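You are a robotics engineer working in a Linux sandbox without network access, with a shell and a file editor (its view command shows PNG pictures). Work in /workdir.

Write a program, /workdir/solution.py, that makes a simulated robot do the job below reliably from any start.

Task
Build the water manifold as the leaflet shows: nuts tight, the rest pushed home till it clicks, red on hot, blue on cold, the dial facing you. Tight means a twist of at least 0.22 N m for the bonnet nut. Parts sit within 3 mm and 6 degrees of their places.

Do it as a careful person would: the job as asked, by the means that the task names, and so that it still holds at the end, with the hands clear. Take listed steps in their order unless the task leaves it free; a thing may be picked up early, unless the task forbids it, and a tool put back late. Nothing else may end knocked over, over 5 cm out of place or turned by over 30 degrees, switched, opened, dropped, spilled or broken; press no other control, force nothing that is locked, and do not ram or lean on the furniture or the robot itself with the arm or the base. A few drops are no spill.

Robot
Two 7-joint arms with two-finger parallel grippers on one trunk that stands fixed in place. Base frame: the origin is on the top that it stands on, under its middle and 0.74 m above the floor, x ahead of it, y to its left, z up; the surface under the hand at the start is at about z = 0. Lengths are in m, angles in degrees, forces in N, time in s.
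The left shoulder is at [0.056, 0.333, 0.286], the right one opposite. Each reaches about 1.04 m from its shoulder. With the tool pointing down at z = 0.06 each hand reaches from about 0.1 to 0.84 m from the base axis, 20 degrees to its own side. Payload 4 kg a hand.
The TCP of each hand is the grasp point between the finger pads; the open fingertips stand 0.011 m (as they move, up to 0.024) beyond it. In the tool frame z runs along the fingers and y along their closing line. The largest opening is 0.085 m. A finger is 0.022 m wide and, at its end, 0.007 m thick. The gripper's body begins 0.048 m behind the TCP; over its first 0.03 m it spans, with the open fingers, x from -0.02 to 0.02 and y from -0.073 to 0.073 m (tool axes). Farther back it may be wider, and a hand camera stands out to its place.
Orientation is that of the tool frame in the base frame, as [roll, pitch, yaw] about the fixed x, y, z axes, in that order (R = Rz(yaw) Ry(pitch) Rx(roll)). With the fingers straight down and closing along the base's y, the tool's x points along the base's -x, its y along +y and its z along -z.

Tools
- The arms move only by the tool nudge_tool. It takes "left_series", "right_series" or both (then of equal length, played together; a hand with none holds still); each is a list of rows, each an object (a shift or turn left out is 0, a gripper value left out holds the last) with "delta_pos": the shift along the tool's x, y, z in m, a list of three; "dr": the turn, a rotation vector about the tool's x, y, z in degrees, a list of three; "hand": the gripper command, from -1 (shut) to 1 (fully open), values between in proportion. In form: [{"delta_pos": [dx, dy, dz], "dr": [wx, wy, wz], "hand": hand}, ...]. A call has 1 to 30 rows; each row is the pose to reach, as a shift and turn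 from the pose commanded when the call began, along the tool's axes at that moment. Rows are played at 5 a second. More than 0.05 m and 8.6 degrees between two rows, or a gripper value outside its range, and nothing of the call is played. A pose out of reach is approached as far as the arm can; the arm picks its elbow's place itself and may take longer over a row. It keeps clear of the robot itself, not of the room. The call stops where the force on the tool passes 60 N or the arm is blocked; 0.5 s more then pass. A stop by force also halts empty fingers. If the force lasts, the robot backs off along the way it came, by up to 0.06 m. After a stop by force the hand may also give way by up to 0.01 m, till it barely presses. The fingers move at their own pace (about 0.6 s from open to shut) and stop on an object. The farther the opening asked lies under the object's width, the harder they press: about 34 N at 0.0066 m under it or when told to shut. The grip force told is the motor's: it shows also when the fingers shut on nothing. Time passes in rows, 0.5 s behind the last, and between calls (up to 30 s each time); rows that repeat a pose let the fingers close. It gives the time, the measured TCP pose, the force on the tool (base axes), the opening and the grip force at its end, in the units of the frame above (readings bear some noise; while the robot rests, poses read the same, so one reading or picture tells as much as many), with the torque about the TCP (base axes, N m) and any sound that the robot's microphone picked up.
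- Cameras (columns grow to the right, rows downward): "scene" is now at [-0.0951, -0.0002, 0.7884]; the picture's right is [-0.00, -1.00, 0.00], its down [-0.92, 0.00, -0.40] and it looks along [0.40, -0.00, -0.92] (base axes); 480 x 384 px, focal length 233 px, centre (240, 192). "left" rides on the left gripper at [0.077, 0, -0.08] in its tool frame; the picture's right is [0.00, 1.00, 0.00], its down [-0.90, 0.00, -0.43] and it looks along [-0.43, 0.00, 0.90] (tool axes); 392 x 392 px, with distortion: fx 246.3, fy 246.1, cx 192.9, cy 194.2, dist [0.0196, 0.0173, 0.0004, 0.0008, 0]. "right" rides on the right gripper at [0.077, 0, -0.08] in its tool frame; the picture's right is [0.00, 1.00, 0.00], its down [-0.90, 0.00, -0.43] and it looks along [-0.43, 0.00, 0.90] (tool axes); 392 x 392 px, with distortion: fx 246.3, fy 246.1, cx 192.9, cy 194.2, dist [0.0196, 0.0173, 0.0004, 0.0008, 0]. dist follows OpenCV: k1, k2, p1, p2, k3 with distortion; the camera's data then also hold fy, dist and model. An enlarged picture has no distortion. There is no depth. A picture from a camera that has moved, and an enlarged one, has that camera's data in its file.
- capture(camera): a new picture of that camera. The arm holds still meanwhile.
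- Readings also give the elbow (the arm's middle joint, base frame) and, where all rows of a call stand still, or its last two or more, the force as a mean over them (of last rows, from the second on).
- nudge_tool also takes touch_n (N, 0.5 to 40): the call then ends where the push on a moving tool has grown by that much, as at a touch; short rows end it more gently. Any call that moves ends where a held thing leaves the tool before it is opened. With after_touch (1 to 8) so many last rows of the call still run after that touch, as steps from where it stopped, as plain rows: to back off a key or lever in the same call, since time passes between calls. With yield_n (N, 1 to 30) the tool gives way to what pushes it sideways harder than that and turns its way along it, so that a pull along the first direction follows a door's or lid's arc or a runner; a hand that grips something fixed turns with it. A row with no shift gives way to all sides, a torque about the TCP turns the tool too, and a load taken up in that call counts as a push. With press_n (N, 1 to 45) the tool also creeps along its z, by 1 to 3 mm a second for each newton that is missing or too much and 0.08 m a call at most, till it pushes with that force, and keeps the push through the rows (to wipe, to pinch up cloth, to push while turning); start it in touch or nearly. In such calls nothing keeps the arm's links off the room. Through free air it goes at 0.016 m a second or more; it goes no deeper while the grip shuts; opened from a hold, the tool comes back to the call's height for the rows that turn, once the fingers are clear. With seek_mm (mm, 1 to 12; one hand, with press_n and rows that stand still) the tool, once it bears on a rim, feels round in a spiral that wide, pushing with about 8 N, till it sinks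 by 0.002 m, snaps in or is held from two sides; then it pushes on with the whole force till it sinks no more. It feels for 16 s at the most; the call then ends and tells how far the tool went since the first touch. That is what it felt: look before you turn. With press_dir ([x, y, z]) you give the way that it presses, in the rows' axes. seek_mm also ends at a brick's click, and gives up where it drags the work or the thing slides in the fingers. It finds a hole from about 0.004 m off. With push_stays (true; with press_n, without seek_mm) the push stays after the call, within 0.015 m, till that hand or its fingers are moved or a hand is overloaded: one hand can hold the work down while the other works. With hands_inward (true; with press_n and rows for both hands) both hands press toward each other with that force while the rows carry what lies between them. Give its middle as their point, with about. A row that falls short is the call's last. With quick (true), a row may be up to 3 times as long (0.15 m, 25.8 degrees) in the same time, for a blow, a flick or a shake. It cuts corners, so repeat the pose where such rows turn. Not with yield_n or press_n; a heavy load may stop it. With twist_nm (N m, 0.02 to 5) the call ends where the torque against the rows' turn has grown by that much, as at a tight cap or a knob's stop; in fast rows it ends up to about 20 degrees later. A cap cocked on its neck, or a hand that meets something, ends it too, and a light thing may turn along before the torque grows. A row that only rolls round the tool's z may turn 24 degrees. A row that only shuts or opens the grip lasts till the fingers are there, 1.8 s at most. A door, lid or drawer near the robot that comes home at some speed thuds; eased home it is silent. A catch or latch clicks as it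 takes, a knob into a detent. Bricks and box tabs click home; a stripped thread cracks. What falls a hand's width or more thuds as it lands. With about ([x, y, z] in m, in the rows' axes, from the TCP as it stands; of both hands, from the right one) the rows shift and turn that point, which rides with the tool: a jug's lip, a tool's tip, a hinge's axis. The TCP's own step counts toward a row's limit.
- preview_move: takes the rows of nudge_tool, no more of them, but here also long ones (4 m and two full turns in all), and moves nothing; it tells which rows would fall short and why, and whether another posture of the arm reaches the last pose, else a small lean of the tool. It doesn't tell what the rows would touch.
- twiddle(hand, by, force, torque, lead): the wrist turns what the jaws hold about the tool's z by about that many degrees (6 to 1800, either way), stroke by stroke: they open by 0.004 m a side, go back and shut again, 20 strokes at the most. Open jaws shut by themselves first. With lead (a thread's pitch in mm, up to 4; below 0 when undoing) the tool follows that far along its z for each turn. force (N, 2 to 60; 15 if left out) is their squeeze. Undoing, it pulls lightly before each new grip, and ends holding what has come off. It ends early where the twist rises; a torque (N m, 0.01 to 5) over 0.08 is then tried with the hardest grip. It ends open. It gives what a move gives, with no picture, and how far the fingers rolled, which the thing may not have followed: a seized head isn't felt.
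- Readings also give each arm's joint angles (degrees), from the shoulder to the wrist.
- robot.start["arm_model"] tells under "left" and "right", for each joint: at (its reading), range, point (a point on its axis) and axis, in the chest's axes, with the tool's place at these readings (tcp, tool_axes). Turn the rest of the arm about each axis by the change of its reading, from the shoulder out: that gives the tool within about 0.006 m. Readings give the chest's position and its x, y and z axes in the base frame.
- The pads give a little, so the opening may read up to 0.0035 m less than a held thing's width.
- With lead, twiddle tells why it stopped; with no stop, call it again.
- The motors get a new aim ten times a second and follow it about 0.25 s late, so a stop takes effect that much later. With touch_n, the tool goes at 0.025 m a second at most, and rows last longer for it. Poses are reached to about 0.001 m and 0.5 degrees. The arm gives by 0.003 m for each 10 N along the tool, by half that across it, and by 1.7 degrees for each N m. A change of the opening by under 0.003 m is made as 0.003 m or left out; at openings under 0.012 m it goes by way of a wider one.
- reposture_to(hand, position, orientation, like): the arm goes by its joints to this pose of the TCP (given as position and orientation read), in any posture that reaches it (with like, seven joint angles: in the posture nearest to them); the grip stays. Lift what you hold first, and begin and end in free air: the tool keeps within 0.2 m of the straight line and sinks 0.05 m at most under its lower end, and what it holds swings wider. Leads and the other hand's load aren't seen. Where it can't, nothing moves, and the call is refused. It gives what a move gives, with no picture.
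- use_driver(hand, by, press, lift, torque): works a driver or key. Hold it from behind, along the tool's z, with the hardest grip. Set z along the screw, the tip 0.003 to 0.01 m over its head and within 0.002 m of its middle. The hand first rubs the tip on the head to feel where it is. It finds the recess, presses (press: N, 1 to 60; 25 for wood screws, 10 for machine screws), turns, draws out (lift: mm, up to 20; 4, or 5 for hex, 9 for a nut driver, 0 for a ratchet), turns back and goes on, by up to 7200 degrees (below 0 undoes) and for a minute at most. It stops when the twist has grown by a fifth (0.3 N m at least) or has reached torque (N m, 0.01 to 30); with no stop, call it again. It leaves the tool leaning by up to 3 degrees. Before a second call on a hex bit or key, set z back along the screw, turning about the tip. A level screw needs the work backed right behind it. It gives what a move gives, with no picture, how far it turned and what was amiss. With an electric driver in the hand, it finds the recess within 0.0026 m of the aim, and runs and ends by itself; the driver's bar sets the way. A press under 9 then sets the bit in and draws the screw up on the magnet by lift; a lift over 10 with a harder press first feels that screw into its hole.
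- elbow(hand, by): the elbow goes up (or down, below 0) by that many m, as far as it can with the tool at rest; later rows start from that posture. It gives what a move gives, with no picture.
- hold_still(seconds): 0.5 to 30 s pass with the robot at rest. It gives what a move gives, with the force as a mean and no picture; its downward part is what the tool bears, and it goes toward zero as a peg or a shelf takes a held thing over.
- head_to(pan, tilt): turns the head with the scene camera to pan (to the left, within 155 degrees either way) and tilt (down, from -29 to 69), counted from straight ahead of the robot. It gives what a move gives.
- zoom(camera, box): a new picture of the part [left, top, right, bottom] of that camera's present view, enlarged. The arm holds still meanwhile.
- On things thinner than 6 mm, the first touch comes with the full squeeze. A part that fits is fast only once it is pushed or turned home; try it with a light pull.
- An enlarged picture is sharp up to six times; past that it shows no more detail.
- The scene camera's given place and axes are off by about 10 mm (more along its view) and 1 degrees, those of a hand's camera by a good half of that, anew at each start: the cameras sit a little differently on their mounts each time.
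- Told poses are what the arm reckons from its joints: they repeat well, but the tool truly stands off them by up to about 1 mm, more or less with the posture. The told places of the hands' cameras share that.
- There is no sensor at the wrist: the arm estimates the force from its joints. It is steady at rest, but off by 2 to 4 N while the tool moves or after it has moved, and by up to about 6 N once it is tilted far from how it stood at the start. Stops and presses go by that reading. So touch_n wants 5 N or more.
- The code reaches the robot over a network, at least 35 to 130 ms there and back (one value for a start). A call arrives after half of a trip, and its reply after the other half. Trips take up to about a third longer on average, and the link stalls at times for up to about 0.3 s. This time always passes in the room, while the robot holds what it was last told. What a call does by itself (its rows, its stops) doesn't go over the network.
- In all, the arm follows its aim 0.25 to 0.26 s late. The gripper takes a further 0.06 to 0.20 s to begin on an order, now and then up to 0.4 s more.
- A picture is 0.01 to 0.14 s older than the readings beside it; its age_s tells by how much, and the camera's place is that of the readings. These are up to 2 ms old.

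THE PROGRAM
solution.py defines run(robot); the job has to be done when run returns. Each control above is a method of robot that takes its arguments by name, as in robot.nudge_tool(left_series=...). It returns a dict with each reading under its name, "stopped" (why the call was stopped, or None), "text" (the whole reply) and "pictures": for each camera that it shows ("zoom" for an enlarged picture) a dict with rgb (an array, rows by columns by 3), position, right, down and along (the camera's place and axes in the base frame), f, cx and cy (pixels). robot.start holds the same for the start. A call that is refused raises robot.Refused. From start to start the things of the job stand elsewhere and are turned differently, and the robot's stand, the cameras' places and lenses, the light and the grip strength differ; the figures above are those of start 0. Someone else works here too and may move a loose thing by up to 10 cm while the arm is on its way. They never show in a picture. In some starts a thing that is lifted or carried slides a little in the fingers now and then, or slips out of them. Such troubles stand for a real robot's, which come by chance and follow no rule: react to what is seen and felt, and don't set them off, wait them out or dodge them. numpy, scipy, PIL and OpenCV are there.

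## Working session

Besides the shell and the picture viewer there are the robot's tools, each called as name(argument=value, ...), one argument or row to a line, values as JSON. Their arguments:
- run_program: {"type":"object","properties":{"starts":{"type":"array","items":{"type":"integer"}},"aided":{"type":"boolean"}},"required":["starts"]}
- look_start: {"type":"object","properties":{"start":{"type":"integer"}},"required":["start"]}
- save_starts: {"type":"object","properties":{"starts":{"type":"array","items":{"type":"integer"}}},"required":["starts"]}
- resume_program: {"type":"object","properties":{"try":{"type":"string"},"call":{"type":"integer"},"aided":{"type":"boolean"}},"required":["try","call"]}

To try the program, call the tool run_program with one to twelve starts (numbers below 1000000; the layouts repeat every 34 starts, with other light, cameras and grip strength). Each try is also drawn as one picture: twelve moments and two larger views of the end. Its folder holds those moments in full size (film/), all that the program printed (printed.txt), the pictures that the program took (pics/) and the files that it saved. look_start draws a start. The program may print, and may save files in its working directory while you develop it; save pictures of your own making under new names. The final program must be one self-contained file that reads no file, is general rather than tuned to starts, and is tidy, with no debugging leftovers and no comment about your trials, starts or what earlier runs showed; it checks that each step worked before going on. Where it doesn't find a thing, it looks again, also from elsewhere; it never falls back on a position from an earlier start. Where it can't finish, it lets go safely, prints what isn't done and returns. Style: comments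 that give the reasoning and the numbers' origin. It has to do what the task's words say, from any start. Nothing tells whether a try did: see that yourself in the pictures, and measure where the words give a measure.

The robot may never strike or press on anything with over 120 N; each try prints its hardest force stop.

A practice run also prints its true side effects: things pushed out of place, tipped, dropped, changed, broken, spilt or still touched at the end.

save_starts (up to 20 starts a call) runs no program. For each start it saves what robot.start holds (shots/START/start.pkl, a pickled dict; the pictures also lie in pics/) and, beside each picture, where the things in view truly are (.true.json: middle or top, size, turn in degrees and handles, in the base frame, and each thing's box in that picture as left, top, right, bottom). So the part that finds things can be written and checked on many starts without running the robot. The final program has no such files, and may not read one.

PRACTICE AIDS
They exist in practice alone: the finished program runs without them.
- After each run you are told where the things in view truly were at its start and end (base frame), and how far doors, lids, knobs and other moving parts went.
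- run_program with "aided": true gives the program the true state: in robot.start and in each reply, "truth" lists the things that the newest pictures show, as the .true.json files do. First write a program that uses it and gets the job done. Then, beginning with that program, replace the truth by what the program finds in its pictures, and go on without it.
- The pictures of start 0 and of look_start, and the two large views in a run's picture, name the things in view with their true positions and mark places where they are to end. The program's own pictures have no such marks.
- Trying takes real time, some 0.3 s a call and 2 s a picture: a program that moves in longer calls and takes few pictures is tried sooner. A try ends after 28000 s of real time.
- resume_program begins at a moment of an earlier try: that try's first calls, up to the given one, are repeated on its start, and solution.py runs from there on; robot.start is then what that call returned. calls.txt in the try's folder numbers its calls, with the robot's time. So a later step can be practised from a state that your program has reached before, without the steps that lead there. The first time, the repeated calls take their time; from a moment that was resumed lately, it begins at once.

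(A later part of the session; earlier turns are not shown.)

```bash
cd /workdir && cat src/1_geometry.py src/2_kit.py src/4_robot.py
```

```text
"""Builds the water manifold as its leaflet shows.

The leaflet's order is: cartridges, bonnet nuts, valve wheels, pipe stubs, hammer arresters, gauge.
The program finds the manifold and calibrates its cameras on it. Then it takes each part through
one cycle: look, plan, grasp, measure the part in the fingers, put it in, make it fast, check it.

Unless said otherwise, places are in the bench frame: its origin is on the bench top under the
middle of the manifold, x points to the back of the board, y to the hot end, z up. Poses are 4 x 4
matrices, lengths are in m and angles in degrees. The tables of dimensions are in mm.
"""
import collections
import functools
import itertools
import math
import re

import cv2
import numpy as np
from scipy import ndimage
from scipy.optimize import least_squares
from scipy.sparse.csgraph import dijkstra
from scipy.spatial.transform import Rotation

MM = 0.001
X, Y, Z = np.eye(3)


class Setback(Exception):
    """A step did not work out; the caller looks again and tries anew."""


class Refusal(Setback):
    """The robot would not do what it was asked, and nothing has moved."""


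# ------------------------------------------------------------------------------------------------
# Geometry
# ------------------------------------------------------------------------------------------------

def norm(v):
    return np.linalg.norm(v, axis=-1)


def unit(v):
    return v / np.maximum(norm(v), 1e-12)[..., None]


def frame(rotation=np.eye(3), position=(0, 0, 0)):
    pose = np.eye(4)
    pose[:3, :3], pose[:3, 3] = rotation, position
    return pose


def shift(offset):
    return frame(position=offset)


def turn(axis, degrees):
    return frame(Rotation.from_rotvec(np.asarray(axis) * degrees, degrees=True).as_matrix())


def small_move(six):
    """The pose made of a shift (first three numbers) and a rotation vector in degrees."""
    return frame(cv2.Rodrigues(np.radians(np.asarray(six[3:], float)))[0], six[:3])


def about(point, move):
    """The same move, with its rotation taken about a point."""
    return shift(point) @ move @ shift(-np.asarray(point))


def inverse(pose):
    return frame(pose[:3, :3].T, -pose[:3, :3].T @ pose[:3, 3])


def apply(pose, points):
    """Points carried by one pose, or by each of a stack of poses."""
    if pose.ndim == 2:
        return points @ pose[:3, :3].T + pose[:3, 3]
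    return points @ pose[:, :3, :3].transpose(0, 2, 1) + pose[:, None, :3, 3]


def rotation_between(a, b):
    """The rotation vector (degrees, in the axes of pose a) that leads from pose a to pose b."""
    return Rotation.from_matrix(a[:3, :3].T @ b[:3, :3]).as_rotvec(degrees=True)


def angle_between(u, v):
    return math.degrees(math.acos(np.clip(unit(u) @ unit(v), -1, 1)))


def align(u, v):
    """The least rotation that takes direction u to direction v."""
    axis = np.cross(u, v)
    if norm(axis) < 1e-9:
        axis = np.cross(u, (0.36, 0.48, 0.8))
    return turn(unit(axis), angle_between(u, v))


def between(a, b, share):
    """The pose that share of the way from a to b."""
    turned = a @ small_move([0, 0, 0, *(rotation_between(a, b) * share)])
    return frame(turned[:3, :3], a[:3, 3] + (b[:3, 3] - a[:3, 3]) * share)


def levelled(pose):
    """The nearest pose that stands level at height 0."""
    return shift((*pose[:2, 3], 0)) @ turn(Z, math.degrees(math.atan2(pose[1, 0] - pose[0, 1], pose[0, 0] + pose[1, 1])))


def box(x, y, z, pose=np.eye(4)):
    """A solid box from its three ranges in mm."""
    low, high = np.sort(np.array([x, y, z], float).T * MM, axis=0)
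    return pose @ shift((low + high) / 2), (high - low) / 2, False


def rod(a, b, radius):
    """A solid cylinder from its two ends and radius in mm."""
    a, b = np.array(a, float) * MM, np.array(b, float) * MM
    half = np.array([radius * MM, radius * MM, norm(b - a) / 2])
    return shift((a + b) / 2) @ align(Z, b - a), half, True


def moved(pose, solids):
    return [(pose @ place, half, is_round) for place, half, is_round in solids]


def distance(solids, points, within=0.06):
    """Signed distance from each point to the nearest solid, cut off at `within`."""
    flat = np.float32(points).reshape(-1, 3)
    order = np.argsort(flat[:, 2])  # most solids are low, so most points can be passed over
    flat = np.ascontiguousarray(flat[order].T)
    nearest = np.full(len(order), within, np.float32)
    for pose, half, is_round in solids:
        centre, extent = np.float32(pose[:3, 3]), np.float32(abs(pose[:3, :3]) @ half + within)
        x, y, _ = flat[:, :np.searchsorted(flat[2], centre[2] + extent[2])]
        near = np.flatnonzero((abs(x - centre[0]) < extent[0]) & (abs(y - centre[1]) < extent[1]))
        if len(near):
            x, y, z = abs(np.float32(pose[:3, :3].T) @ (flat[:, near] - centre[:, None]))
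            a, b, c = np.float32(half)
            over = (np.hypot(x, y) - a, z - c) if is_round else (x - a, y - b, z - c)
            outside = np.sqrt(sum(np.maximum(o, 0) ** 2 for o in over))
            nearest[near] = np.minimum(nearest[near], outside + np.minimum(np.maximum.reduce(over), 0))
    result = np.empty_like(nearest)
    result[order] = nearest
    return result.reshape(points.shape[:-1])


def hidden(solids, eye, points, skin=0.7 * MM):
    """Which points have a solid between them and the eye. Each solid is shrunk by `skin`, so that
    it doesn't hide its own surface."""
    blocked = np.zeros(len(points), bool)
    for pose, half, is_round in solids:
        half = half - skin
        start = (eye - pose[:3, 3]) @ pose[:3, :3]
        way = (points - eye) @ pose[:3, :3] + 1e-12
        first, second = (-half - start) / way, (half - start) / way
        enter, leave = np.minimum(first, second), np.maximum(first, second)
        if is_round:
            a, b = (way[:, :2] ** 2).sum(1), way[:, :2] @ start[:2]
            square = b * b - a * (start[:2] @ start[:2] - half[0] ** 2)
            root = np.sqrt(np.maximum(square, 0))
            enter[:, 0], leave[:, 0] = (-b - root) / a, (-b + root) / a
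        blocked |= np.maximum(enter.max(1), 0) < np.minimum(leave.min(1), 1)
    return blocked


# ------------------------------------------------------------------------------------------------
# The kit. All its dimensions were measured in calibrated, enlarged pictures.
# ------------------------------------------------------------------------------------------------

RED, BLUE, COPPER, BRASS, PALE, DARK, WOOD, BARE, ANY = range(9)  # materials; BARE is the bench top

VALVES = ((134.7, RED), (67.9, RED), (-67.9, BLUE), (-134.7, BLUE))  # y, and hot or cold
ARRESTER_SOCKETS, GAUGE_SOCKET = (199.6, -199.6), -2.95              # y
CLIPS = ((162, RED), (101, RED), (-33, BLUE), (-162, BLUE))          # y
BOARD_X, BOARD_Y, BOARD_TOP = (-75.2, 49.8), (-244.5, 244.5), 18
BLOCK_X, BLOCK_Y, BLOCK_TOP = (-38, 87.8), (292.3, 417.5), 19        # one each side
CRADLE_X, CRADLE_Y, CRADLE_TOP = (-173, -101), (180, 268), 8         # one each side
LABEL_X, LABEL_Y = (-70.2, -57.6), 28.7                              # y: each way from its valve
PIPE_Z, NECK_TOP, SOCKET_TOP, PORT_FACE = 45.6, 85, 79.6, -46.3
BENCH_X, BENCH_Y = (-460, 350), (-600, 600)
CARTRIDGE_HEIGHT = 0.052  # m; no other part is laid out as tall
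DIAL_THICKNESS = 0.022    # m


def manifold_solids():
    solids = [rod((0, -232, PIPE_Z), (0, 232, PIPE_Z), 16.5)]
    for y, _ in CLIPS:
        solids += [box((-25, 25), (y - 8, y + 8), (0, 44)), rod((0, y - 8, PIPE_Z), (0, y + 8, PIPE_Z), 19)]
    for y, _ in VALVES:
        solids += [rod((0, y, PIPE_Z), (0, y, 73), 16.5), rod((0, y, 70), (0, y, NECK_TOP), 15),
                   rod((0, y, PIPE_Z), (PORT_FACE, y, PIPE_Z), 13.2)]
    return solids + [rod((0, y, PIPE_Z), (0, y, SOCKET_TOP), 12.8) for y in (*ARRESTER_SOCKETS, GAUGE_SOCKET)]


def woodwork_solids():
    solids = [box(BOARD_X, BOARD_Y, (-5, BOARD_TOP))]
    for side in (1, -1):
        solids.append(box(BLOCK_X, np.multiply(BLOCK_Y, side), (-5, BLOCK_TOP)))
        for x in (CRADLE_X[0] + 6, CRADLE_X[1] - 6):  # two rails with a peg each side of a stub
            solids.append(box((x - 6, x + 6), np.multiply(CRADLE_Y, side), (-5, CRADLE_TOP)))
            solids += [box((x - 6, x + 6), (y * side - 1.5, y * side + 1.5), (0, 15))
                       for y in (190.5, 213.5, 234.5, 257.5)]
    return solids


def on_bench(points, margin=0.0):
    low, high = np.array([BENCH_X, BENCH_Y]).T * MM
    return ((points[..., :2] > low + margin) & (points[..., :2] < high - margin)).all(-1)


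def support(point):
    """The height of what a part at this place rests on."""
    x, y = point[0] / MM, abs(point[1]) / MM
    for (x0, x1), (y0, y1), top in ((BOARD_X, BOARD_Y, BOARD_TOP), (BLOCK_X, BLOCK_Y, BLOCK_TOP),
                                    (CRADLE_X, CRADLE_Y, CRADLE_TOP)):
        if x0 < x < x1 and y0 < y < y1:
            return top * MM
    return 0.0


MANIFOLD = manifold_solids()
FIXTURES = MANIFOLD + woodwork_solids()
LABELS = [box(LABEL_X, (y - LABEL_Y, y + LABEL_Y), (BOARD_TOP - 1, BOARD_TOP + 1)) for y, _ in VALVES]
# The leaflet is an A3 card that leans back on a stand; its origin is the middle of its foot.
LEAFLET_LEAN, LEAFLET_HALF = turn(Y, 30), 211
LEAFLET = [box((-3, 40), (-214, 214), (-20, 310), LEAFLET_LEAN), box((60, 210), (-214, 214), (0, 100)),
           box((110, 210), (-214, 214), (0, 190))]
# The bench is in a corner: one wall is behind it and one at its cold end. They are drawn about
# 10 mm too near, since they are only to be kept clear of.
WALLS = [box((360, 900), (-900, 1500), (-500, 2000)), box((-1500, 900), (-1200, -615), (-500, 2000))]
BENCH = [box((-1500, 900), (-900, 900), (-300, 0))]


def circle(pose, radius, z, count):
    """Points and tangents of a circle about a pose's z axis (mm)."""
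    a = (np.arange(count) + 0.5) * 2 * np.pi / count
    outward = np.stack([np.cos(a), np.sin(a), 0 * a], 1)
    return apply(pose, (outward * radius + Z * z) * MM), np.cross(Z, outward) @ pose[:3, :3].T


def line(a, b, count):
    """Points and tangents of a line (mm)."""
    a, b = np.array(a, float) * MM, np.array(b, float) * MM
    return a + ((np.arange(count) + 0.5) / count)[:, None] * (b - a), np.tile(unit(b - a), (count, 1))


def rectangle(x, y, z, spacing):
    corners = np.array([(x[0], y[0], z), (x[1], y[0], z), (x[1], y[1], z), (x[0], y[1], z)], float)
    return [line(a, b, max(2, int(norm(b - a) / spacing)))
            for a, b in zip(corners, np.roll(corners, 1, 0))]


def gather(curves):
    """Joins ((points, tangents), material) entries into three arrays."""
    return (np.vstack([c[0] for c, _ in curves]), np.vstack([c[1] for c, _ in curves]),
            np.concatenate([np.full(len(c[0]), material) for c, material in curves]))


class BenchModel:
    """The sharp edges and the colours of the fixtures, on which the cameras are calibrated."""
    solids = FIXTURES
    centre = np.zeros(3)

    def __init__(self):
        curves = [(side, WOOD) for side in rectangle(BOARD_X, BOARD_Y, BOARD_TOP - 1, 12)]  # bevelled
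        for y, colour in VALVES:
            label = rectangle(LABEL_X, (y - LABEL_Y, y + LABEL_Y), BOARD_TOP + 0.2, 5)
            curves += [(side, colour) for side in label]
            curves.append((circle(shift(Y * y * MM), 10.4, 82.9, 20), BRASS))
        for y in (*ARRESTER_SOCKETS, GAUGE_SOCKET):
            curves.append((circle(shift(Y * y * MM), 7.6, 78.05, 28), ANY))
        patches = [((x, y + dy, 60), BRASS) for y, _ in VALVES for x in (-34, -22, -10) for dy in (-7, 7)]
        patches += [((x, y, 62), colour) for y, colour in CLIPS for x in (-12, -6, 0, 6, 12)]
        patches += [((-88, y, 0), BARE) for y in range(-165, 166, 22)]
        for side in (1, -1):
            curves += [(edge, WOOD) for edge in rectangle(BLOCK_X, np.multiply(BLOCK_Y, side), BLOCK_TOP - 1, 12)]
            patches += [((x, y * side, BOARD_TOP), WOOD) for x in (-68, -54, -40) for y in (18, 180, 208, 236)]
            patches += [((x, y * side, BLOCK_TOP), WOOD) for x in (-30, 25, 80) for y in (300, 355, 410)]
            patches += [((x, y * side, 0), BARE) for x in (-30, 5, 40) for y in (262, 280, 440)]
            patches += [((x, y * side, 0), BARE) for x in (-52, 110) for y in (310, 355, 400)]
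        points, tangents, materials = gather(curves)
        self.outline = points, tangents, materials
        self.patches = np.array([p for p, _ in patches]) * MM, np.array([m for _, m in patches])
        # Bores and bevels are not part of the solids, so sight of their rims is tested higher up.
        self.lookouts = points + Z * MM * np.where(points[:, 2:] > 70 * MM, 2.5, 1)

    def edges(self, eye):
        seen = ~hidden(self.solids, eye, self.lookouts)
        return tuple(a[seen] for a in self.outline)


class Kind:
    """One kind of loose part, made of cylinders. Its z runs from the end that goes in first.

    A body is (pose of its axis, cylinders, rings, faces): cylinders are (from z, to z, radius,
    material), rings are circular edges (z, radius, material), and faces are flat coloured rings
    (z, radius, material, which way it faces).
    """

    def __init__(self, name, count, bodies, rests):
        self.name, self.family, self.count, self.bodies = name, name.split()[-1], count, bodies
        self.round = len(bodies) == 1
        self.usual = list(rests)[:1 if self.round else 2]  # the first rests are the common ones
        self.solids = [solid for pose, cylinders, _, _ in bodies for z0, z1, radius, _ in cylinders
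                       for solid in moved(pose, [rod(Z * z0, Z * z1, radius)])]
        self.rings = gather([(circle(pose, radius, z, int(14 + 1.6 * radius)), material)
                             for pose, _, rings, _ in bodies for z, radius, material in rings])
        skin, hull = [], []
        for pose, cylinders, _, faces in bodies:
            for z0, z1, radius, material in cylinders:
                for z in np.linspace(z0 + 2, z1 - 2, 2 + int((z1 - z0) / 9)):
                    points, tangents = circle(pose, radius, z, int(5 + 0.6 * radius))
                    skin.append(((points, np.cross(tangents, pose[:3, 2])), material))
                hull += [circle(pose, radius, z, int(4 + 0.8 * radius))[0]
                         for z in np.linspace(z0, z1, 2 + int((z1 - z0) / 12))]
            for z, radius, material, way in faces:
                points = circle(pose, radius, z, int(2 + radius))[0]
                skin.append(((points, np.tile(pose[:3, 2] * way, (len(points), 1))), material))
        self.skin = gather(skin)  # points, outward normals, materials
        self.hull = np.vstack(hull)
        self.centre = (self.hull.min(0) + self.hull.max(0)) / 2
        self.radius = norm(self.hull - self.centre).max()
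        # The ways it can rest on a level surface, with its centre over the origin.
        self.rests = {}
        for rest, (rotation, height) in rests.items():
            self.rests[rest] = shift(Z * height * MM) @ rotation @ shift(-self.centre)
< truncated lines 329-438 >
...].T
    return Part(kind, levelled(frame(heading, apply(pose, kind.centre))) @ resting, rest)


class Slot:
    """Where a part belongs. Outward from there, at `entry` mm it can first meet its seat, and at
    `loose` mm it stops until it is screwed or pushed home."""

    def __init__(self, name, position, entry, loose, rotation=np.eye(4)):
        self.kind, self.entry, self.loose = KINDS[name], entry * MM, loose * MM
        self.pose = shift(np.array(position) * MM) @ rotation
        self.out = self.pose[:3, 2]
        # A round part may go in at any turn about its axis, and a stub with either end.
        self.poses = np.array([self.pose @ turn(Z, a) for a in range(0, 360 if self.kind.round else 1, 15)])
        if self.kind.family == "stub":
            self.poses = np.vstack([self.poses, self.poses @ about(self.kind.centre, turn(X, 180))])
        self.part, self.done = None, False
        self.tries, self.turned = 0, 0  # the tries to make it fast, and how far a nut has been screwed on

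    def __str__(self):
        return f"the {self.kind.name} at y = {self.pose[1, 3] / MM:.0f} mm"


def leaflet_steps():
    """The slots of each step of the leaflet, from the hot end to the cold."""
    shade = {RED: "red", BLUE: "blue"}
    return [[Slot("valve cartridge", (0, y, 62), 23, 0) for y, _ in VALVES],
            [Slot("bonnet nut", (0, y, 74.8), 39.2, 4.6) for y, _ in VALVES],
            [Slot(f"{shade[colour]} valve wheel", (0, y, 102), 12, 1) for y, colour in VALVES],
            [Slot(f"{shade[colour]} pipe stub", (-25.5, y, PIPE_Z), 20.8, 1.5, turn(Y, -90)) for y, colour in VALVES],
            [Slot("hammer arrester", (0, y, 63.6), 16, 1.5) for y in ARRESTER_SOCKETS],
            [Slot("pressure gauge", (0, GAUGE_SOCKET, 63.6), 16, 1.5, turn(Z, 180))]]


# ------------------------------------------------------------------------------------------------
# The robot: its shape, its postures and its moves.
# ------------------------------------------------------------------------------------------------

UPPER_ARM, FOREARM, HAND = 0.4208, 0.3143, 0.3095  # shoulder to elbow to wrist to TCP (arm_model)
WIDEST = 0.085
DOWN = np.diag([-1.0, 1.0, -1.0, 1.0])             # fingers down, camera on the robot's side
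SWIVELS = np.arange(-60, 61, 15)                   # elbow places tried, from straight up


def fingertip(gap):
    """How far the fingertips stand beyond the TCP. They swing on 57.5 mm links."""
    return math.sqrt(0.0575 ** 2 - (gap / 2 - 0.0055) ** 2) - 0.033


def fingertip_corners(gap):
    return np.array([(x, y, fingertip(gap)) for x in (-0.011, 0.011) for y in (-gap / 2 - 0.012, gap / 2 + 0.012)])


def finger_solids(gap):
    """The gripper in the tool frame, as measured in pictures taken by the other hand."""
    def link(a, b, half_width, half_thickness):
        a, b = np.array([0, *a]), np.array([0, *b])
        middle = shift((a + b) / 2 * MM) @ turn(X, math.degrees(math.atan2(a[1] - b[1], b[2] - a[2])))
        return box(*np.outer((half_width, half_thickness, norm(b - a) / 2 + 4), (-1, 1)), middle)

    g, tip = gap / 2 / MM, fingertip(gap) / MM
    solids = [box((-20, 20), (-64 - g / 4, 64 + g / 4), (-82, -64))]
    for s in (1, -1):
        solids += [box((-11, 11), (s * g, s * (g + 7)), (tip - 6, tip)),
                   box((-11, 11), (s * g, s * (g + 13)), (tip - 40, tip - 6)),
                   box((-15, 15), (s * g, s * (g + 31)), (tip - 56, tip - 40)),
                   link((s * (g + 25.5), tip - 51), (s * (57 + g / 4), -66), 15, 7),
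                   link((s * (g + 7.5), tip - 44.5), (s * 13, -77), 19.5, 6)]
    return solids


WRIST_SOLIDS = [box((-38, 38), (-70, 70), (-102, -80)), box((-55, -30), (-25, 25), (-121, -85)),
                box((40, 98), (-21, 21), (-117, -83)), box((20, 80), (-48, 48), (-168, -138)),
                rod((0, 0, -102), (0, 0, -345), 47)]


@functools.lru_cache(None)
def hand_cloud(gap_mm):
    """Points all over the hand, and the room that each is to keep: the farther from the fingertips,
    the less sure its place, and the wider apart the points."""
    gap, points = gap_mm * MM, []
    for pose, half, is_round in finger_solids(gap) + WRIST_SOLIDS:
        spacing = 0.007 + 0.11 * (fingertip(gap) - pose[2, 3])
        if is_round:
            points += [circle(pose, half[0] / MM, z / MM, 10)[0] for z in np.linspace(-half[2], half[2], 7)]
        else:
            grid = np.array(list(itertools.product(*(np.linspace(-h, h, 2 + int(2 * h / spacing)) for h in half))))
            points.append(apply(pose, grid[np.isclose(abs(grid), half).any(1)]))
    points = np.vstack(points)
    return points, np.minimum(0.07 * (fingertip(gap) - points[:, 2]), 0.012)


def spin(axis, degrees):
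    """Rotation matrices about the y (1) or z (2) axis, for an array of angles."""
    i, j = (axis + 1) % 3, (axis + 2) % 3
    matrices = np.zeros((*np.shape(degrees), 3, 3))
    matrices[..., axis, axis] = 1
    matrices[..., i, i] = matrices[..., j, j] = np.cos(np.radians(degrees))
    matrices[..., j, i] = np.sin(np.radians(degrees))
    matrices[..., i, j] = -matrices[..., j, i]
    return matrices


def ball_joint(angles):
    return spin(2, angles[..., 0]) @ spin(1, angles[..., 1]) @ spin(2, angles[..., 2])


def ball_angles(m):
    """The z, y, z angles of rotation matrices, with the middle one positive."""
    return np.degrees(np.stack([np.arctan2(m[..., 1, 2], m[..., 0, 2]), np.arccos(np.clip(m[..., 2, 2], -1, 1)),
                                np.arctan2(m[..., 2, 1], -m[..., 2, 0])], -1))


def wrapped(degrees):
    return (degrees + 180) % 360 - 180


def camera_pose(picture):
    axes = Rotation.from_matrix(np.stack([picture["right"], picture["down"], picture["along"]], 1))
    return frame(axes.as_matrix(), picture["position"])


class Link:
    """The robot's controls, with its latest readings and a count of the clicks heard."""

    def __init__(self, robot):
        self.robot, self.readings, self.clicks = robot, dict(robot.start), 0

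    def call(self, control, **arguments):
        try:
            reply = getattr(self.robot, control)(**arguments)
        except self.robot.Refused as refusal:
            raise Refusal(f"{control} was refused: {refusal}") from refusal
        self.readings.update(reply)
        self.clicks += any(row.startswith("heard") and ("snap" in row or "click" in row)
                           for row in reply["text"].splitlines())
        return reply


class Camera:
    """A camera with the correction of its told pose, and the bench's pose in the base frame."""

    def __init__(self, link, name):
        self.link, self.name = link, name
        self.bench, self.correction = np.eye(4), np.eye(4)
        self.lens = link.readings["pictures"][name]
        self.cast = colour_cast(self.lens["rgb"])

    def snapshot(self, pixel, factor, blockers):
        """A picture enlarged by a factor round a pixel."""
        size = np.array(self.lens["rgb"].shape[1::-1])
        half = size / 2 / factor
        middle = np.clip(pixel, half, size - half)
        reply = self.link.call("zoom", camera=self.name, box=[*map(float, middle - half), *map(float, middle + half)])
        picture = reply["pictures"]["zoom"]
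        view = View(picture, inverse(self.bench) @ camera_pose(picture) @ self.correction, self.cast, blockers)
        view.told = camera_pose(picture)
        return view

    def aim(self, camera, point, width, blockers):
        """A picture that is `width` m wide at a point, taken from the camera's present pose."""
        local = apply(inverse(camera), point)
        pixel = np.array([self.lens["cx"], self.lens["cy"]]) + self.lens["f"] * local[:2] / max(local[2], 0.01)
        factor = self.lens["rgb"].shape[1] / self.lens["f"] * local[2] / width
        return self.snapshot(pixel, np.clip(factor, 1, 6), blockers)


class Arm(Camera):
    """One arm with its hand and hand camera. Each arm has a bench pose of its own, which takes up
    the error of its own reckoning."""

    def __init__(self, link, side):
        super().__init__(link, side)
        model = link.readings["arm_model"][side]
        self.low, self.high = np.array(model["range"]).T
        self.shoulder = np.array(link.readings["chest position"]) + model["point"][0] * np.array([1, 1, 0])
        # The way each joint counts, against a chain of turns about z, y, z, y, z, y, z.
        self.signs = np.array([-1, 1, 1, 1, 1, 1, 1] if side == "left" else [1, 1, -1, 1, -1, 1, -1])
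        self.told_mount = inverse(self.pose) @ camera_pose(self.lens)
        self.trail = []  # its last waypoints, as (pose, joints)

    def reading(self, name):
        return np.array(self.link.readings[f"{self.name}_{name}"])

    @property
    def pose(self):
        turned = Rotation.from_euler("xyz", self.reading("orientation"), degrees=True).as_matrix()
        return inverse(self.bench) @ frame(turned, self.reading("position"))

    @property
    def joints(self):
        return self.reading("joint angles")

    @property
    def gap(self):
        return float(np.clip(self.reading("finger_gap"), 0, WIDEST))

    @property
    def force(self):
        return self.reading("force") @ self.bench[:3, :3]

    @property
    def mount(self):
        return self.told_mount @ self.correction

    def forward(self, joints):
        """Elbows, wrists and tool poses of postures. Side offsets of 6 mm in the links are left out."""
        angles, base = joints * self.signs, inverse(self.bench)
        upper = base[:3, :3] @ ball_joint(angles[..., :3])
        fore = upper @ spin(1, angles[..., 3])
        elbows = apply(base, self.shoulder) + UPPER_ARM * upper[..., 2]
        wrists = elbows + FOREARM * fore[..., 2]
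        tools = np.zeros((*joints.shape[:-1], 4, 4))
        tools[..., :3, :3] = fore @ ball_joint(angles[..., 4:]) * (-1, -1, 1)
        tools[..., :3, 3], tools[..., 3, 3] = wrists + HAND * tools[..., :3, 2], 1
        return elbows, wrists, tools

    def postures(self, tools):
        """For each tool pose and each swivel of the elbow: the joints, and how many degrees the
        nearest of them is from its limit (below 0: out of reach)."""
        tools = (self.bench @ tools)[:, None]
        span = tools[..., :3, 3] - HAND * tools[..., :3, 2] - self.shoulder
        length, way = norm(span)[..., None], unit(span)
        along = (length ** 2 + UPPER_ARM ** 2 - FOREARM ** 2) / (2 * length)
        up = unit(Z - way * way[..., 2:])
        swivel = np.radians(SWIVELS)[:, None]
        aside = np.cos(swivel) * up + np.sin(swivel) * np.cross(way, up)
        elbow = along * way + np.sqrt(np.maximum(UPPER_ARM ** 2 - along ** 2, 1e-6)) * aside
        upper, fore = unit(elbow), unit(span - elbow)
        cosine = (upper * fore).sum(-1)
        bend, inward = np.degrees(np.arccos(np.clip(cosine, -1, 1))), unit(fore - cosine[..., None] * upper)
        axes = np.stack([inward, np.cross(upper, inward), upper], -1)
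        first = ball_angles(axes)
        # An upper arm that leans back is a negative second joint, not half a turn of its neighbours.
        first = np.where(abs(first[..., 2:]) > 90, wrapped(first * (1, -1, 1) + (180, 0, 180)), first)
        last = ball_angles(np.swapaxes(axes @ spin(1, bend), -1, -2) @ tools[..., :3, :3] * (-1, -1, 1))
        joints = np.concatenate([first, bend[..., None], last], -1) * self.signs
        # A nearly straight elbow is as bad as a limit: it leaves no reach for the last corrections.
        margins = np.minimum(np.minimum(joints - self.low, self.high - joints).min(-1), 0.5 * (bend - 18))
        return joints, np.where(abs(along[..., 0]) < UPPER_ARM, margins, -90)

    def link_cloud(self, joints):
        """Points along the upper arm and forearm, with the arm's radius at each."""
        elbows, wrists, _ = self.forward(joints)
        shoulder = apply(inverse(self.bench), self.shoulder)
        points = ([shoulder + (elbows - shoulder) * s for s in (0.4, 0.55, 0.7, 0.85, 1)]
                  + [elbows + (wrists - elbows) * s for s in (0.2, 0.4, 0.6, 0.8, 1)])
        return np.stack(points, -2), np.array([55, 55, 60, 68, 72, 62, 52, 50, 52, 58]) * MM

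    def base_solids(self):
        foot = inverse(self.bench) @ shift(self.shoulder * (1, 1, 0))
        return moved(foot, [rod((0, 0, -5), (0, 0, 240), 49), rod((0, 0, 225), (0, 0, 340), 70),
                            box((-60, 0), (-25, 25), (-5, 100))])

    def moving_solids(self):
        elbow, wrist = apply(inverse(self.bench), self.reading("elbow")), apply(self.pose, -Z * HAND)
        shoulder = apply(inverse(self.bench), self.shoulder)
        return ([rod(shoulder / MM, (elbow + unit(elbow - shoulder) * 0.05) / MM, 68), rod(elbow / MM, wrist / MM, 58)]
                + moved(self.pose, finger_solids(self.gap) + WRIST_SOLIDS))

    def picture(self, point, width, blockers=()):
        return self.aim(self.pose @ self.mount, point, width,
                        [*blockers, *moved(self.pose, finger_solids(self.gap))])

    def play(self, poses, gap=None, **options):
        """Plays tool poses as rows. Rows count from the commanded pose, which in free air is the
        measured one. Returns whether all were played."""
        start = self.pose
        rows = [{"delta_pos": (inverse(start) @ pose)[:3, 3].tolist(), "dr": rotation_between(start, pose).tolist()}
                for pose in poses]
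        if gap is not None:
            rows = [{**row, "hand": float(np.clip(2 * gap / WIDEST - 1, -1, 1))} for row in rows]
        return not self.link.call("nudge_tool", **{f"{self.name}_series": rows}, **options)["stopped"]

    def slide(self, goal, stride=0.02, **options):
        """A straight move in rows of a given length, with two more rows in which to settle."""
        start = self.pose
        count = math.ceil(max(norm(goal[:3, 3] - start[:3, 3]) / stride, norm(rotation_between(start, goal)) / 7, 1))
        if count > 28:
            return self.slide(between(start, goal, 0.5), stride, **options) and self.slide(goal, stride, **options)
        return self.play([between(start, goal, min(1, k / count)) for k in range(1, count + 3)], **options)

    def set_gap(self, gap):
        self.play([self.pose] * 2, gap)

    def misses(self, goal):
        """How far the tool is from a pose; a degree counts as a millimetre."""
        return norm(goal[:3, 3] - self.pose[:3, 3]) + norm(rotation_between(self.pose, goal)) * MM

    def swing(self, goal, joints):
        """A move by the joints, which unlike rows leaves no doubt where the elbow ends."""
        target = self.bench @ goal
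        reply = self.link.call("reposture_to", hand=self.name, position=target[:3, 3].tolist(), like=joints.tolist(),
                               orientation=Rotation.from_matrix(target[:3, :3]).as_euler("xyz", degrees=True).tolist())
        if reply["stopped"]:
            raise Setback(f"the {self.name} arm was stopped: {reply['stopped']}")
```

```bash
cd /workdir && sed -n 160,275p src/2_kit.py
```

```text
        for rest, (rotation, height) in rests.items():
            self.rests[rest] = shift(Z * height * MM) @ rotation @ shift(-self.centre)

    def edges(self, eye):
        """The edges that an eye at this place (in the part's frame) sees: rings and outlines."""
        curves = []
        for pose, cylinders, _, _ in self.bodies:
            x, y, _ = apply(inverse(pose), eye) / MM
            for z0, z1, radius, material in cylinders:
                if math.hypot(x, y) < 1.5 * radius:
                    continue
                for side in (1, -1):
                    a = math.atan2(y, x) + side * math.acos(radius / math.hypot(x, y))
                    u, v = radius * math.cos(a), radius * math.sin(a)
                    points, tangents = line((u, v, z0 + 1), (u, v, z1 - 1), max(2, int((z1 - z0) / 2.5)))
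                    curves.append(((apply(pose, points), tangents @ pose[:3, :3].T), material))
        joined = [np.concatenate(pair) for pair in zip(self.rings, gather(curves))] if curves else self.rings
        seen = ~hidden(self.solids, eye, joined[0], skin=0.4 * MM)
        return tuple(a[seen] for a in joined)


def make_kinds():
    same, over, lying = np.eye(4), turn(X, 180), turn(Y, 90)
    dial = shift(Z * 62 * MM) @ turn(Y, 90)  # the gauge's dial faces along the part's x

    def wheel(name, colour):
        return Kind(name, 2,
                    [(same, [(0, 15, 19.9, colour), (15, 19, 16, colour)],
                      [(0, 19.6, colour), (15, 19.9, colour), (19, 6.2, colour)],
                      [(19, 2.5, BARE, 1), (19, 9.5, colour, 1), (19, 14, colour, 1), (0, 11, colour, -1), (0, 16, colour, -1)])],
                    {"upright": (same, 9.5), "inverted": (over, 9.5), "lying": (lying, 19.7)})

    def stub(name, colour):
        return Kind(name, 2,
                    [(same, [(0, 100, 8, colour)], [(0, 7.8, colour), (100, 7.8, colour)], [])],
                    {"lying": (lying, 8)})

    return [
        Kind("valve cartridge", 4,
             [(same, [(0, 24, 10.1, PALE), (24, 40, 6.4, BRASS), (40, 52, 4.5, BRASS)],
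               [(0.7, 10.1, PALE), (24, 10, PALE), (24, 6.4, BRASS), (40, 6.2, BRASS), (51.8, 4.1, BRASS)],
               [(24, 8.3, PALE, 1), (52, 1.5, BRASS, 1)])],
             {"upright": (same, 26), "lying": (lying, 10)}),
        Kind("bonnet nut", 4,
             [(same, [(0, 15, 19, ANY)], [(0, 18.7, ANY), (14.4, 19.1, ANY), (15, 7.3, ANY), (0, 15.3, ANY)],
               [(15, 3, DARK, 1), (15, 11, PALE, 1), (15, 15, PALE, 1), (0, 17, PALE, -1)])],
             {"upright": (same, 7.5), "inverted": (over, 7.5), "lying": (lying, 18.7)}),
        wheel("red valve wheel", RED), wheel("blue valve wheel", BLUE),
        stub("red pipe stub", RED), stub("blue pipe stub", BLUE),
        Kind("hammer arrester", 2,
             [(same, [(0, 17, 7.3, COPPER), (17, 42.8, 12.7, COPPER), (42.8, 69.6, 13, PALE),
                      (69.6, 87, 12.7, COPPER), (87, 92.5, 10.8, COPPER), (92.5, 96, 7, COPPER)],
               [(0.2, 7, COPPER), (17.6, 12.4, COPPER), (42.8, 13, COPPER), (69.6, 13, COPPER),
                (95.8, 6.8, COPPER)], [])],
             {"lying": (lying, 13), "upright": (same, 48)}),
        Kind("pressure gauge", 1,
             [(same, [(0, 17, 7.4, COPPER), (17, 29, 9.6, BRASS), (29, 38, 6.2, BRASS)],
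               [(0.2, 7, COPPER), (17, 9.6, BRASS), (29, 9.6, BRASS)], []),
              (dial, [(-11, 11, 24.8, DARK)], [(-10.65, 24.7, ANY), (10.65, 24.7, ANY), (11, 23, ANY)],
               [(11, 8, PALE, 1), (11, 16, PALE, 1), (-11, 8, DARK, -1), (-11, 19, DARK, -1)])],
             {"face down": (lying, 11), "face up": (turn(Y, -90), 11), "upright": (same, 43.4),
              "on its left": (turn(X, 73.7), 19.3), "on its right": (turn(X, -73.7), 19.3)}),
    ]


KINDS = {kind.name: kind for kind in make_kinds()}
BENCH_MODEL = BenchModel()
LEANING = "leaning"


class Part:
    """A part as last seen, and the view it was seen in. Its rest is one of its kind's, or LEANING."""

    def __init__(self, kind, pose, rest=LEANING, score=1.0, view=None):
        self.kind, self.pose, self.rest, self.score, self.view = kind, pose, rest, score, view

    @property
    def centre(self):
        return apply(self.pose, self.kind.centre)

    @property
    def solids(self):
        return moved(self.pose, self.kind.solids)

    @property
    def level(self):
        """The height of what it rests on."""
        if self.rest == LEANING:
            return apply(self.pose, self.kind.hull)[:, 2].min()
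        return self.pose[2, 3] - self.kind.rests[self.rest][2, 3]

    @property
    def pixel(self):
        """The size of a pixel where it was seen: the smaller, the surer its place."""
        return self.view.pixel_size(self.centre) if self.view else np.inf

    def turned_over(self):
        rest = {"upright": "inverted", "inverted": "upright"}.get(self.rest, self.rest)
        return Part(self.kind, self.pose @ about(self.kind.centre, turn(X, 180)), rest)

    def overlaps(self, solids):
        """Whether the part would have to lie well inside one of these solids."""
        points = np.vstack([self.kind.hull, *(pose[:3, 3] for pose, _, _ in self.kind.solids)])
        return distance(solids, apply(self.pose, points)).min() < -4 * MM


def resting_part(kind, pose):
    """A part that is let go at this pose over the bench, as it comes to lie: in its nearest rest."""
    rolled = [(rest, resting @ turn(Z, roll)) for rest, resting in kind.rests.items()
              for roll in range(0, 360 if kind.round else 1, 5)]
    rest, resting = min(rolled, key=lambda option: norm(option[1][2, :3] - pose[2, :3]))
    heading = pose[:3, :3] @ resting[:3, :3].T
    return Part(kind, levelled(frame(heading, apply(pose, kind.centre))) @ resting, rest)


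class Slot:
```

```bash
cd /workdir && cat src/8_fitter.py
```

```text
# ------------------------------------------------------------------------------------------------
# The job.
# ------------------------------------------------------------------------------------------------

TOUCH = 8            # N; the force reading wanders by up to 4 N while the arm moves
PRESS = 38           # N; push fits take up to 30 N
NUT_TORQUE = 0.33    # N m: half as much again as is asked; the fingers slip only at about 0.5
NUT_PITCH = 1.5      # mm
NUT_RUN = 1080       # degrees from where a nut first sits to where it is tight
# Where a part is offered to its seat, if it bears on the rim: the middle, then rings round it.
OFFSETS = [(0, 0)] + [(radius * math.cos(a), radius * math.sin(a))
                      for radius, first in ((2 * MM, 0), (3.5 * MM, 45)) for a in np.radians(np.add((0, 180, 90, 270), first))]

# The sway of a fingertip that presses. A stub that has stopped short droops by 4 mm and jams; the
# first of these places is up for it.
SWAY = np.array([(2, 0), (4, 0), (5, 0), (5, 2), (3, 3), (3, 0), (3, -3), (5, -2), (7, 0), (3, 0), (0, 3), (0, 0), (0, -3), (0, 0)]) * MM

Held = collections.namedtuple("Held", "arm part hold width likeness sure")  # sure: the hold is known to about 1 mm


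class Fitter:
    def __init__(self, robot):
        self.room, self.steps = Room(robot), leaflet_steps()
        self.sight, self.planner = Sight(self.room), Planner(self.room)
        self.held = None

    # -- Taking and carrying ---------------------------------------------------------------------

    def still_there(self, arm, part):
        """Looks closely at a part, which refines its place. Returns whether the plan for it still holds."""
        rest, centre, axis = part.rest, part.centre, part.pose[:3, 2]
        self.sight.update(self.sight.hand_picture(arm, centre, 0.26))
        return (part in self.room.loose and part.rest == rest and norm(part.centre - centre) < 0.01
                and angle_between(axis, part.pose[:3, 2]) < 15)

    def drag(self, plan):
        """Draws a part along the bench. The arm gives, so aiming 3.5 mm too low presses with about 10 N."""
        arm, part, centre = plan.arm, plan.part, plan.part.centre
        self.room.go(arm, shift(Z * APPROACH) @ plan.tool, plan.joints)
        arm.set_gap(WIDEST / 2)  # out of the camera's way
        if self.still_there(arm, part):
            tool = shift(part.centre - centre) @ plan.tool
            arm.set_gap(0)
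            if arm.slide(shift(Z * 0.004) @ tool, stride=0.005, touch_n=TOUCH):
                down = [shift(-Z * depth * MM) @ tool for depth in (-2, 0, 2, 3.5)]
                along = [shift(plan.way * share) @ down[-1] for share in (*np.linspace(0, 1, 16), 1, 1)]
                arm.play([*down, *along, *[shift(plan.way + Z * 0.004) @ tool] * 3], touch_n=25)
            arm.slide(shift(Z * APPROACH) @ arm.pose, gap=WIDEST / 2)
            self.sight.update(self.sight.hand_picture(arm, centre + plan.way / 2, 0.26))

    def pick(self, plan):
        """Takes a part after a close look at it. Returns False if that look calls for a new plan."""
        room, arm, part = self.room, plan.arm, plan.part
        room.go(arm, part.pose @ inverse(plan.hold) @ shift(-Z * APPROACH), plan.joints)
        room.failures.append((arm, arm.pose))  # until the part is in hand
        if arm.gap < plan.width:
            arm.set_gap(plan.width + 5 * MM)  # out of the camera's way
        if not self.still_there(arm, part):
            return False
        above, tool, lifted = way_in(part.pose @ inverse(plan.hold))
        cost, gap = self.planner.opening(room.obstacles(arm, but=part), part, tool, plan.width)
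        if np.isinf(cost):
            return False
        arm.slide(above, gap=gap)
        if arm.slide(tool, stride=0.005, touch_n=TOUCH) and arm.misses(tool) < 0.004:
            arm.set_gap(0)
        if abs(arm.gap - plan.width) > 3.5 * MM:  # the pads give by up to that much
            arm.set_gap(gap)
            arm.slide(above)
            self.sight.update(self.sight.hand_picture(arm, part.centre, 0.3))
            raise Setback(f"the fingers did not get hold of a {part.kind.name}")
        room.failures.pop()
        room.loose.remove(part)
        self.held = self.hold_at_rest(plan)
        arm.play([shift(Z * LIFT) @ tool, *(between(shift(Z * LIFT) @ tool, lifted, share) for share in (0.2, 0.4, 0.7, 1, 1))])
        self.check_held()
        return True

    def picture_of_held(self, arm, kind, hold):
        return self.sight.hand_picture(arm, apply(arm.pose @ hold, kind.centre), 0.1 + 2 * kind.radius)

    def hold_at_rest(self, plan):
        """How a part sits in the fingers that have just closed. While it still rests on the bench
        its height is known, which makes one picture enough."""
        arm, part = plan.arm, plan.part
        view = self.picture_of_held(arm, part.kind, plan.hold)
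        fit = settle([view], part, 1.5 * MM, self.room.part_solids())
        pose = (fit if fit and fit.score > STILL_THERE else part).pose
        return Held(arm, part, inverse(arm.pose) @ pose, plan.width, Likeness(view, part.kind, pose), part.rest != LEANING)

    def check_held(self):
        """A move ends where a part slips out, so it has fallen from about where the hand is. Over
        a slot, it may have fallen right in: that is assumed until a look tells otherwise."""
        arm, part, hold, width, *_ = self.held
        if arm.gap < min(width - 4 * MM, 0.7 * width):
            self.held, point = None, apply(arm.pose @ hold, part.kind.centre)
            self.sight.suspect(point)
            for slot in itertools.chain(*self.steps):
                if slot.kind is part.kind and not slot.part and norm(np.cross(point - slot.pose[:3, 3], slot.out)) < 0.02 * slot.out[2]:
                    self.fill(slot)
            raise Setback(f"a {part.kind.name} slipped out of the fingers")

    def measure_hold(self):
        """Looks whether the part has slid down between the pads or turned about them. Returns the view."""
        self.check_held()
        arm, part, hold, _, likeness, sure = self.held
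        view, pose, y = self.picture_of_held(arm, part.kind, hold), arm.pose @ hold, arm.pose[:3, 1]
        fall = unit(y * y[2] - Z)

        def fit(doubt):
            ways = freedoms([fall], [y], doubt, doubt / MM) + freedoms([np.cross(y, fall)], (), 0.15 * doubt)
            return fit_edges([view], likeness, pose, ways)

        as_before = fit(0.02 * MM)[1]
        slid, score, _ = max(fit(1.5 * MM), fit(5 * MM), key=lambda result: result[1])
        # A change of background alone lets a wrong pose gain up to 0.2. Of a stub only the two ends
        # show, which tells that it has slid but not well how.
        if score > as_before + 0.25:
            self.held = self.held._replace(hold=inverse(arm.pose) @ slid, sure=sure and score > 0.6 and part.kind.family != "stub")
        elif 0 < as_before < 0.35:
            self.held = self.held._replace(sure=False)
        return view

    def carry(self, place, rise, out):
        """Brings the held part to `rise` m short of where `place(arm, part, hold, width)` puts it.
        Returns that pose of the part, and a view from there."""
        for _ in range(4):
            arm, part, hold, width, *_ = self.held
            placing = place(arm, part, hold, width)
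            if not placing:
                raise Setback(f"the {part.kind.name} sits too badly in the fingers")
            self.room.go(arm, shift(out * rise) @ placing.goal @ inverse(hold), placing.joints, apply(hold, part.kind.hull))
            view = self.measure_hold()
            if not self.held.sure or norm(apply(self.held.hold, part.kind.hull) - apply(hold, part.kind.hull)).max() < 0.004:
                return placing.goal, view
            arm.slide(shift(out * 0.015) @ arm.pose)
        raise Setback(f"the {part.kind.name} keeps sliding in the fingers")

    def let_go(self):
        arm, width = self.held.arm, self.held.width
        arm.set_gap(width + RELEASE)
        self.held = None
        arm.slide(arm.pose @ shift(-Z * APPROACH), stride=0.012)

    def put_down(self, place):
        """Sets the held part down on the bench, by touch."""
        arm, kind = self.held.arm, self.held.part.kind
        goal, _ = self.carry(place, APPROACH, Z)
        tool = goal @ inverse(self.held.hold)
        if arm.slide(shift(Z * 0.005) @ tool, stride=0.005, touch_n=TOUCH):
            arm.slide(shift(Z * -0.001) @ tool, stride=0.001, touch_n=TOUCH)
        self.check_held()
        self.let_go()
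        self.room.loose.append(resting_part(kind, goal))
        self.sight.update(self.sight.hand_picture(arm, goal[:3, 3], 0.26))

    def empty_hand(self):
        """After a setback: whatever is still in the fingers goes back on the bench."""
        if self.held:
            self.check_held()
            spots = self.planner.free_spots(self.held.part, self.held.arm.pose[:3, 3])
            self.put_down(functools.partial(self.planner.anyhow, spots=spots))

    # -- Putting in and making fast --------------------------------------------------------------

    def offer(self, slot, offset):
        """Brings the held part to its slot and slides it in by touch. Returns whether it went in."""
        room, arm, kind = self.room, self.held.arm, slot.kind
        goal, view = self.carry(functools.partial(self.planner.into_slot, slot=slot), slot.entry + STANDOFF, slot.out)
        if not self.held.sure:
            arm.slide(shift(slot.out * 0.015) @ arm.pose)
            raise Setback(f"the {kind.name} has shifted in the fingers, and is to be taken anew")
        seeming = self.sight.local_shift(view, room.part_solids() + moved(arm.pose @ self.held.hold, kind.solids))
        home = shift(seeming + slot.pose[:3, :2] @ offset) @ goal @ inverse(self.held.hold)
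        # The last rows are of 1.5 mm, since the arm stops a row late: that adds no more than 6 N.
        if arm.slide(shift(slot.out * (slot.entry + 3 * MM)) @ home, stride=0.004, touch_n=TOUCH):
            arm.slide(shift(slot.out * (slot.loose - 1.5 * MM)) @ home, stride=0.0015, touch_n=TOUCH + 2)
        if (arm.pose[:3, 3] - home[:3, 3]) @ slot.out < slot.loose + 3.5 * MM:
            self.check_held()
            return True
        arm.slide(shift(slot.out * (slot.entry + STANDOFF)) @ home, stride=0.005)
        return False

    def push(self, arm, slot):
        """Pushes a gripped part on with 20 N, which is about what the pads hold, and eases off again."""
        give = 0.45 * MM if slot.out[2] > 0.5 else 0.75 * MM  # per newton, along and across the tool
        goal = shift(-slot.out * (4 * MM + 20 * give)) @ arm.pose
        if arm.slide(goal, stride=0.001, touch_n=20):  # with no stop, the arm is still aiming at the goal
            arm.play([arm.pose @ inverse(goal) @ arm.pose] * 3)

    def put_in(self, slot):
        """Puts the held part into its slot. If it clicks home on the way, it is done."""
        link, clicks = self.room.link, self.room.link.clicks
        if not any(self.offer(slot, offset) for offset in OFFSETS):
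            raise Setback(f"{slot} did not find its seat")
        if slot.kind.family in ("wheel", "stub", "arrester") and link.clicks == clicks:
            self.push(self.held.arm, slot)
        self.fill(slot)
        self.let_go()
        slot.done = link.clicks > clicks

    def fill(self, slot):
        slot.part, slot.tries, slot.turned = Part(slot.kind, slot.pose), 0, 0
        self.room.fitted.append(slot.part)

    def seen_in(self, arm, slot):
        """The pose of the part in a slot as a hand camera sees it, or None if it doesn't."""
        view = self.sight.hand_picture(arm, slot.part.centre, 0.2)
        ways = (freedoms([slot.out], (), 2.5 * MM if slot.loose else 0.3 * MM) + freedoms(slot.pose[:3, :2].T, (), 0.4 * MM)
                + freedoms((), [Z] * (not slot.kind.round), 0, 8))
        pose, score, share_seen = judge([view], slot.kind, shift(slot.out * slot.loose) @ slot.pose, ways,
                                        self.room.part_solids(but=slot.part))
        return pose if score > 0.55 and share_seen > 0.3 else None  # an empty slot scores under 0.5

    def confirm(self, slot):
        """Looks at the part in a slot, if need be from other sides. One that isn't there is lost."""
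        arm = min(self.room.arms, key=lambda arm: norm(arm.pose[:3, 3] - slot.part.centre))
        for yaw in (None, 0, 60, -60):
            if yaw is not None:
                angles = itertools.product(range(yaw - 20, yaw + 21, 20), (-15, 0))
                tools, joints, cost = self.room.viewpoints(arm, slot.part.centre, 0.24, angles)
                if np.isinf(cost.min()):
                    continue
                self.room.go_to_view(arm, tools[cost.argmin()], joints[cost.argmin()])
            if (pose := self.seen_in(arm, slot)) is not None:
                return pose
        self.room.fitted.remove(slot.part)
        self.sight.suspect(slot.part.centre)
        slot.part = None
        raise Setback(f"{slot} has not stayed in its seat")

    def go_above(self, tools, gap, part):
        arm, tool, joints = self.planner.from_above(tools, gap, part)
        self.room.go(arm, shift(Z * APPROACH) @ tool, joints)
        arm.set_gap(gap)
        return arm, tool

    def press_home(self, slot):
        """Presses on a part's outer end with the shut fingers until it clicks."""
        link, end = self.room.link, apply(slot.pose, Z * (slot.kind.hull[:, 2].max() + slot.loose + 6 * MM))
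        if slot.out[2] > 0.5:  # with the fingertips
            tools = [shift(end + Z * fingertip(0)) @ turn(Z, yaw) @ DOWN for yaw in range(0, 360, 15)]
        else:  # with the fingers' sides
            tools = [shift(end + slot.out * 0.011 + Z * (fingertip(0) - 0.01)) @ turn(Z, yaw) @ DOWN for yaw in (0, 180)]
        arm, tool = self.go_above(np.array(tools), 0, slot.part)
        clicks = link.clicks
        arm.slide(tool, stride=0.005, touch_n=TOUCH)
        arm.slide(shift(-slot.out * 0.012) @ tool, stride=0.001, touch_n=TOUCH)
        for sway in (np.zeros((10, 2)), SWAY, SWAY[::-1]):
            if link.clicks == clicks:
                arm.play([shift(slot.pose[:3, :2] @ place) @ arm.pose for place in sway], press_n=PRESS,
                         press_dir=(-slot.out @ arm.pose[:3, :3]).tolist())
        arm.play([shift(slot.out * back) @ arm.pose for back in (0.015, 0.03, 0.04, 0.04, 0.04)])  # a press aims that deep
        arm.slide(shift(Z * APPROACH) @ arm.pose)
        if link.clicks == clicks:
            raise Setback(f"{slot} did not click")

    def seat_gauge(self, slot):
        """Once the gauge has clicked it can't be turned. So while it stands loose, it is gripped anew by
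        its two flat faces, which turns the dial square to the front, and only then pushed home."""
        link, gap = self.room.link, 0.045
        tools = [shift(apply(slot.pose, Z * 0.071)) @ turn(Z, yaw) @ DOWN for yaw in (90, 270)]
        arm, tool = self.go_above(np.array(tools), gap, slot.part)
        clicks = link.clicks
        if arm.slide(tool, stride=0.005, touch_n=TOUCH):
            arm.set_gap(0)
            if abs(arm.gap - DIAL_THICKNESS) < 1.5 * MM:  # 4 degrees askew, it would hold the pads that far apart
                self.push(arm, slot)
            arm.set_gap(gap)
        arm.slide(shift(Z * APPROACH) @ arm.pose, stride=0.012)
        askew = norm(rotation_between(slot.pose, self.confirm(slot)))
        print(f"The dial is {askew:.1f} degrees from facing the front.")
        if askew > 6:
            raise Setback("the dial does not face the front")
        if link.clicks == clicks:
            self.press_home(slot)

    def twiddle(self, arm, degrees):
        """Turns the nut between the fingers. Returns how far they rolled, and whether it got tight."""
        text = self.room.link.call("twiddle", hand=arm.name, by=degrees, lead=math.copysign(NUT_PITCH, degrees),
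                                   torque=NUT_TORQUE, force=20)["text"]
        return abs(float(re.search(r"fingers rolled: *(-?[\d.]+)", text)[1])), "rose to the torque" in text

    def tighten(self, slot):
        """Screws a nut down until the wrist feels the torque."""
        grip, gap = slot.pose[:3, 3] + Z * (slot.loose + 3 * MM + fingertip(0.037)), 0.052
        arm, tool = self.go_above(np.array([shift(grip) @ turn(Z, yaw) @ DOWN for yaw in range(0, 360, 15)]), gap, slot.part)
        tight = False
        if arm.slide(tool, stride=0.005, touch_n=TOUCH):
            for _ in range(4):
                rolled, tight = self.twiddle(arm, 720)
                slot.turned += rolled
                if tight:
                    break
            if tight and slot.turned < NUT_RUN - 360:  # it is cocked on its thread, and has to start afresh
                self.twiddle(arm, -slot.turned - 30)
                arm.set_gap(gap)
                slot.turned, tight = 0, False
        arm.slide(shift(Z * APPROACH) @ arm.pose, stride=0.012)
        if not tight:
            raise Setback(f"{slot} did not come tight")

    # -- The order of work -----------------------------------------------------------------------

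    def carry_out(self, plan, slot):
        """Takes a part to its slot, or without one to the place on the bench that was planned."""
        if isinstance(plan, Drag):
            self.drag(plan)
        elif self.pick(plan):
            if slot:
                self.put_in(slot)
            else:
                self.put_down(lambda *how: self.planner.placing(*how, plan.placing.goal[None], APPROACH, Z))

    def advance(self, slots):
        """Does the next thing for a step. Returns False once there is nothing left to do."""
        self.empty_hand()
        for slot in slots:
            if slot.part and not slot.done and slot.tries < 3:
                slot.tries += 1
                self.confirm(slot)
                if slot.loose:  # a cartridge just drops in
                    {"nut": self.tighten, "gauge": self.seat_gauge}.get(slot.kind.family, self.press_home)(slot)
                slot.done = True
                return True
        empty = [slot for slot in slots if not slot.part]
        if empty:
            self.sight.take_stock([slot.kind for slot in empty])
            self.carry_out(*self.planner.next_move(empty))
        return bool(empty)

    def make_room(self):
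        self.empty_hand()
        self.sight.take_stock([])
        plan = self.planner.early_move(self.steps)
        if plan:
            self.carry_out(plan, None)
        return bool(plan)

    def build(self):
        if not persist(self.sight.calibrate, 2):
            return
        persist(self.make_room, 4)
        self.assemble()

    def assemble(self):
        for slots in self.steps:
            if not persist(lambda: self.advance(slots), 7 * len(slots) + 8):
                break  # the leaflet's order is binding

    def withdraw(self):
        persist(self.empty_hand, 3)
        for arm in self.room.arms:
            persist(lambda: self.room.park(arm), 2)


def persist(action, times):
    """Repeats an action until it has nothing left to do. Returns whether it got that far."""
    for _ in range(times):
        try:
            if not action():
                return True
        except Setback as setback:
            print(f"Setback: {setback}.")
    return False


def run(robot):
    fitter = Fitter(robot)
    try:
        fitter.build()
    except Exception as error:  # whatever it was, the hands must not be left holding or touching anything
        print(f"The work was broken off: {error!r}.")
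    fitter.withdraw()
    undone = [str(slot) for slots in fitter.steps for slot in slots if not slot.done]
    print(f"Not done: {', '.join(undone)}." if undone else "The manifold is built.")
```

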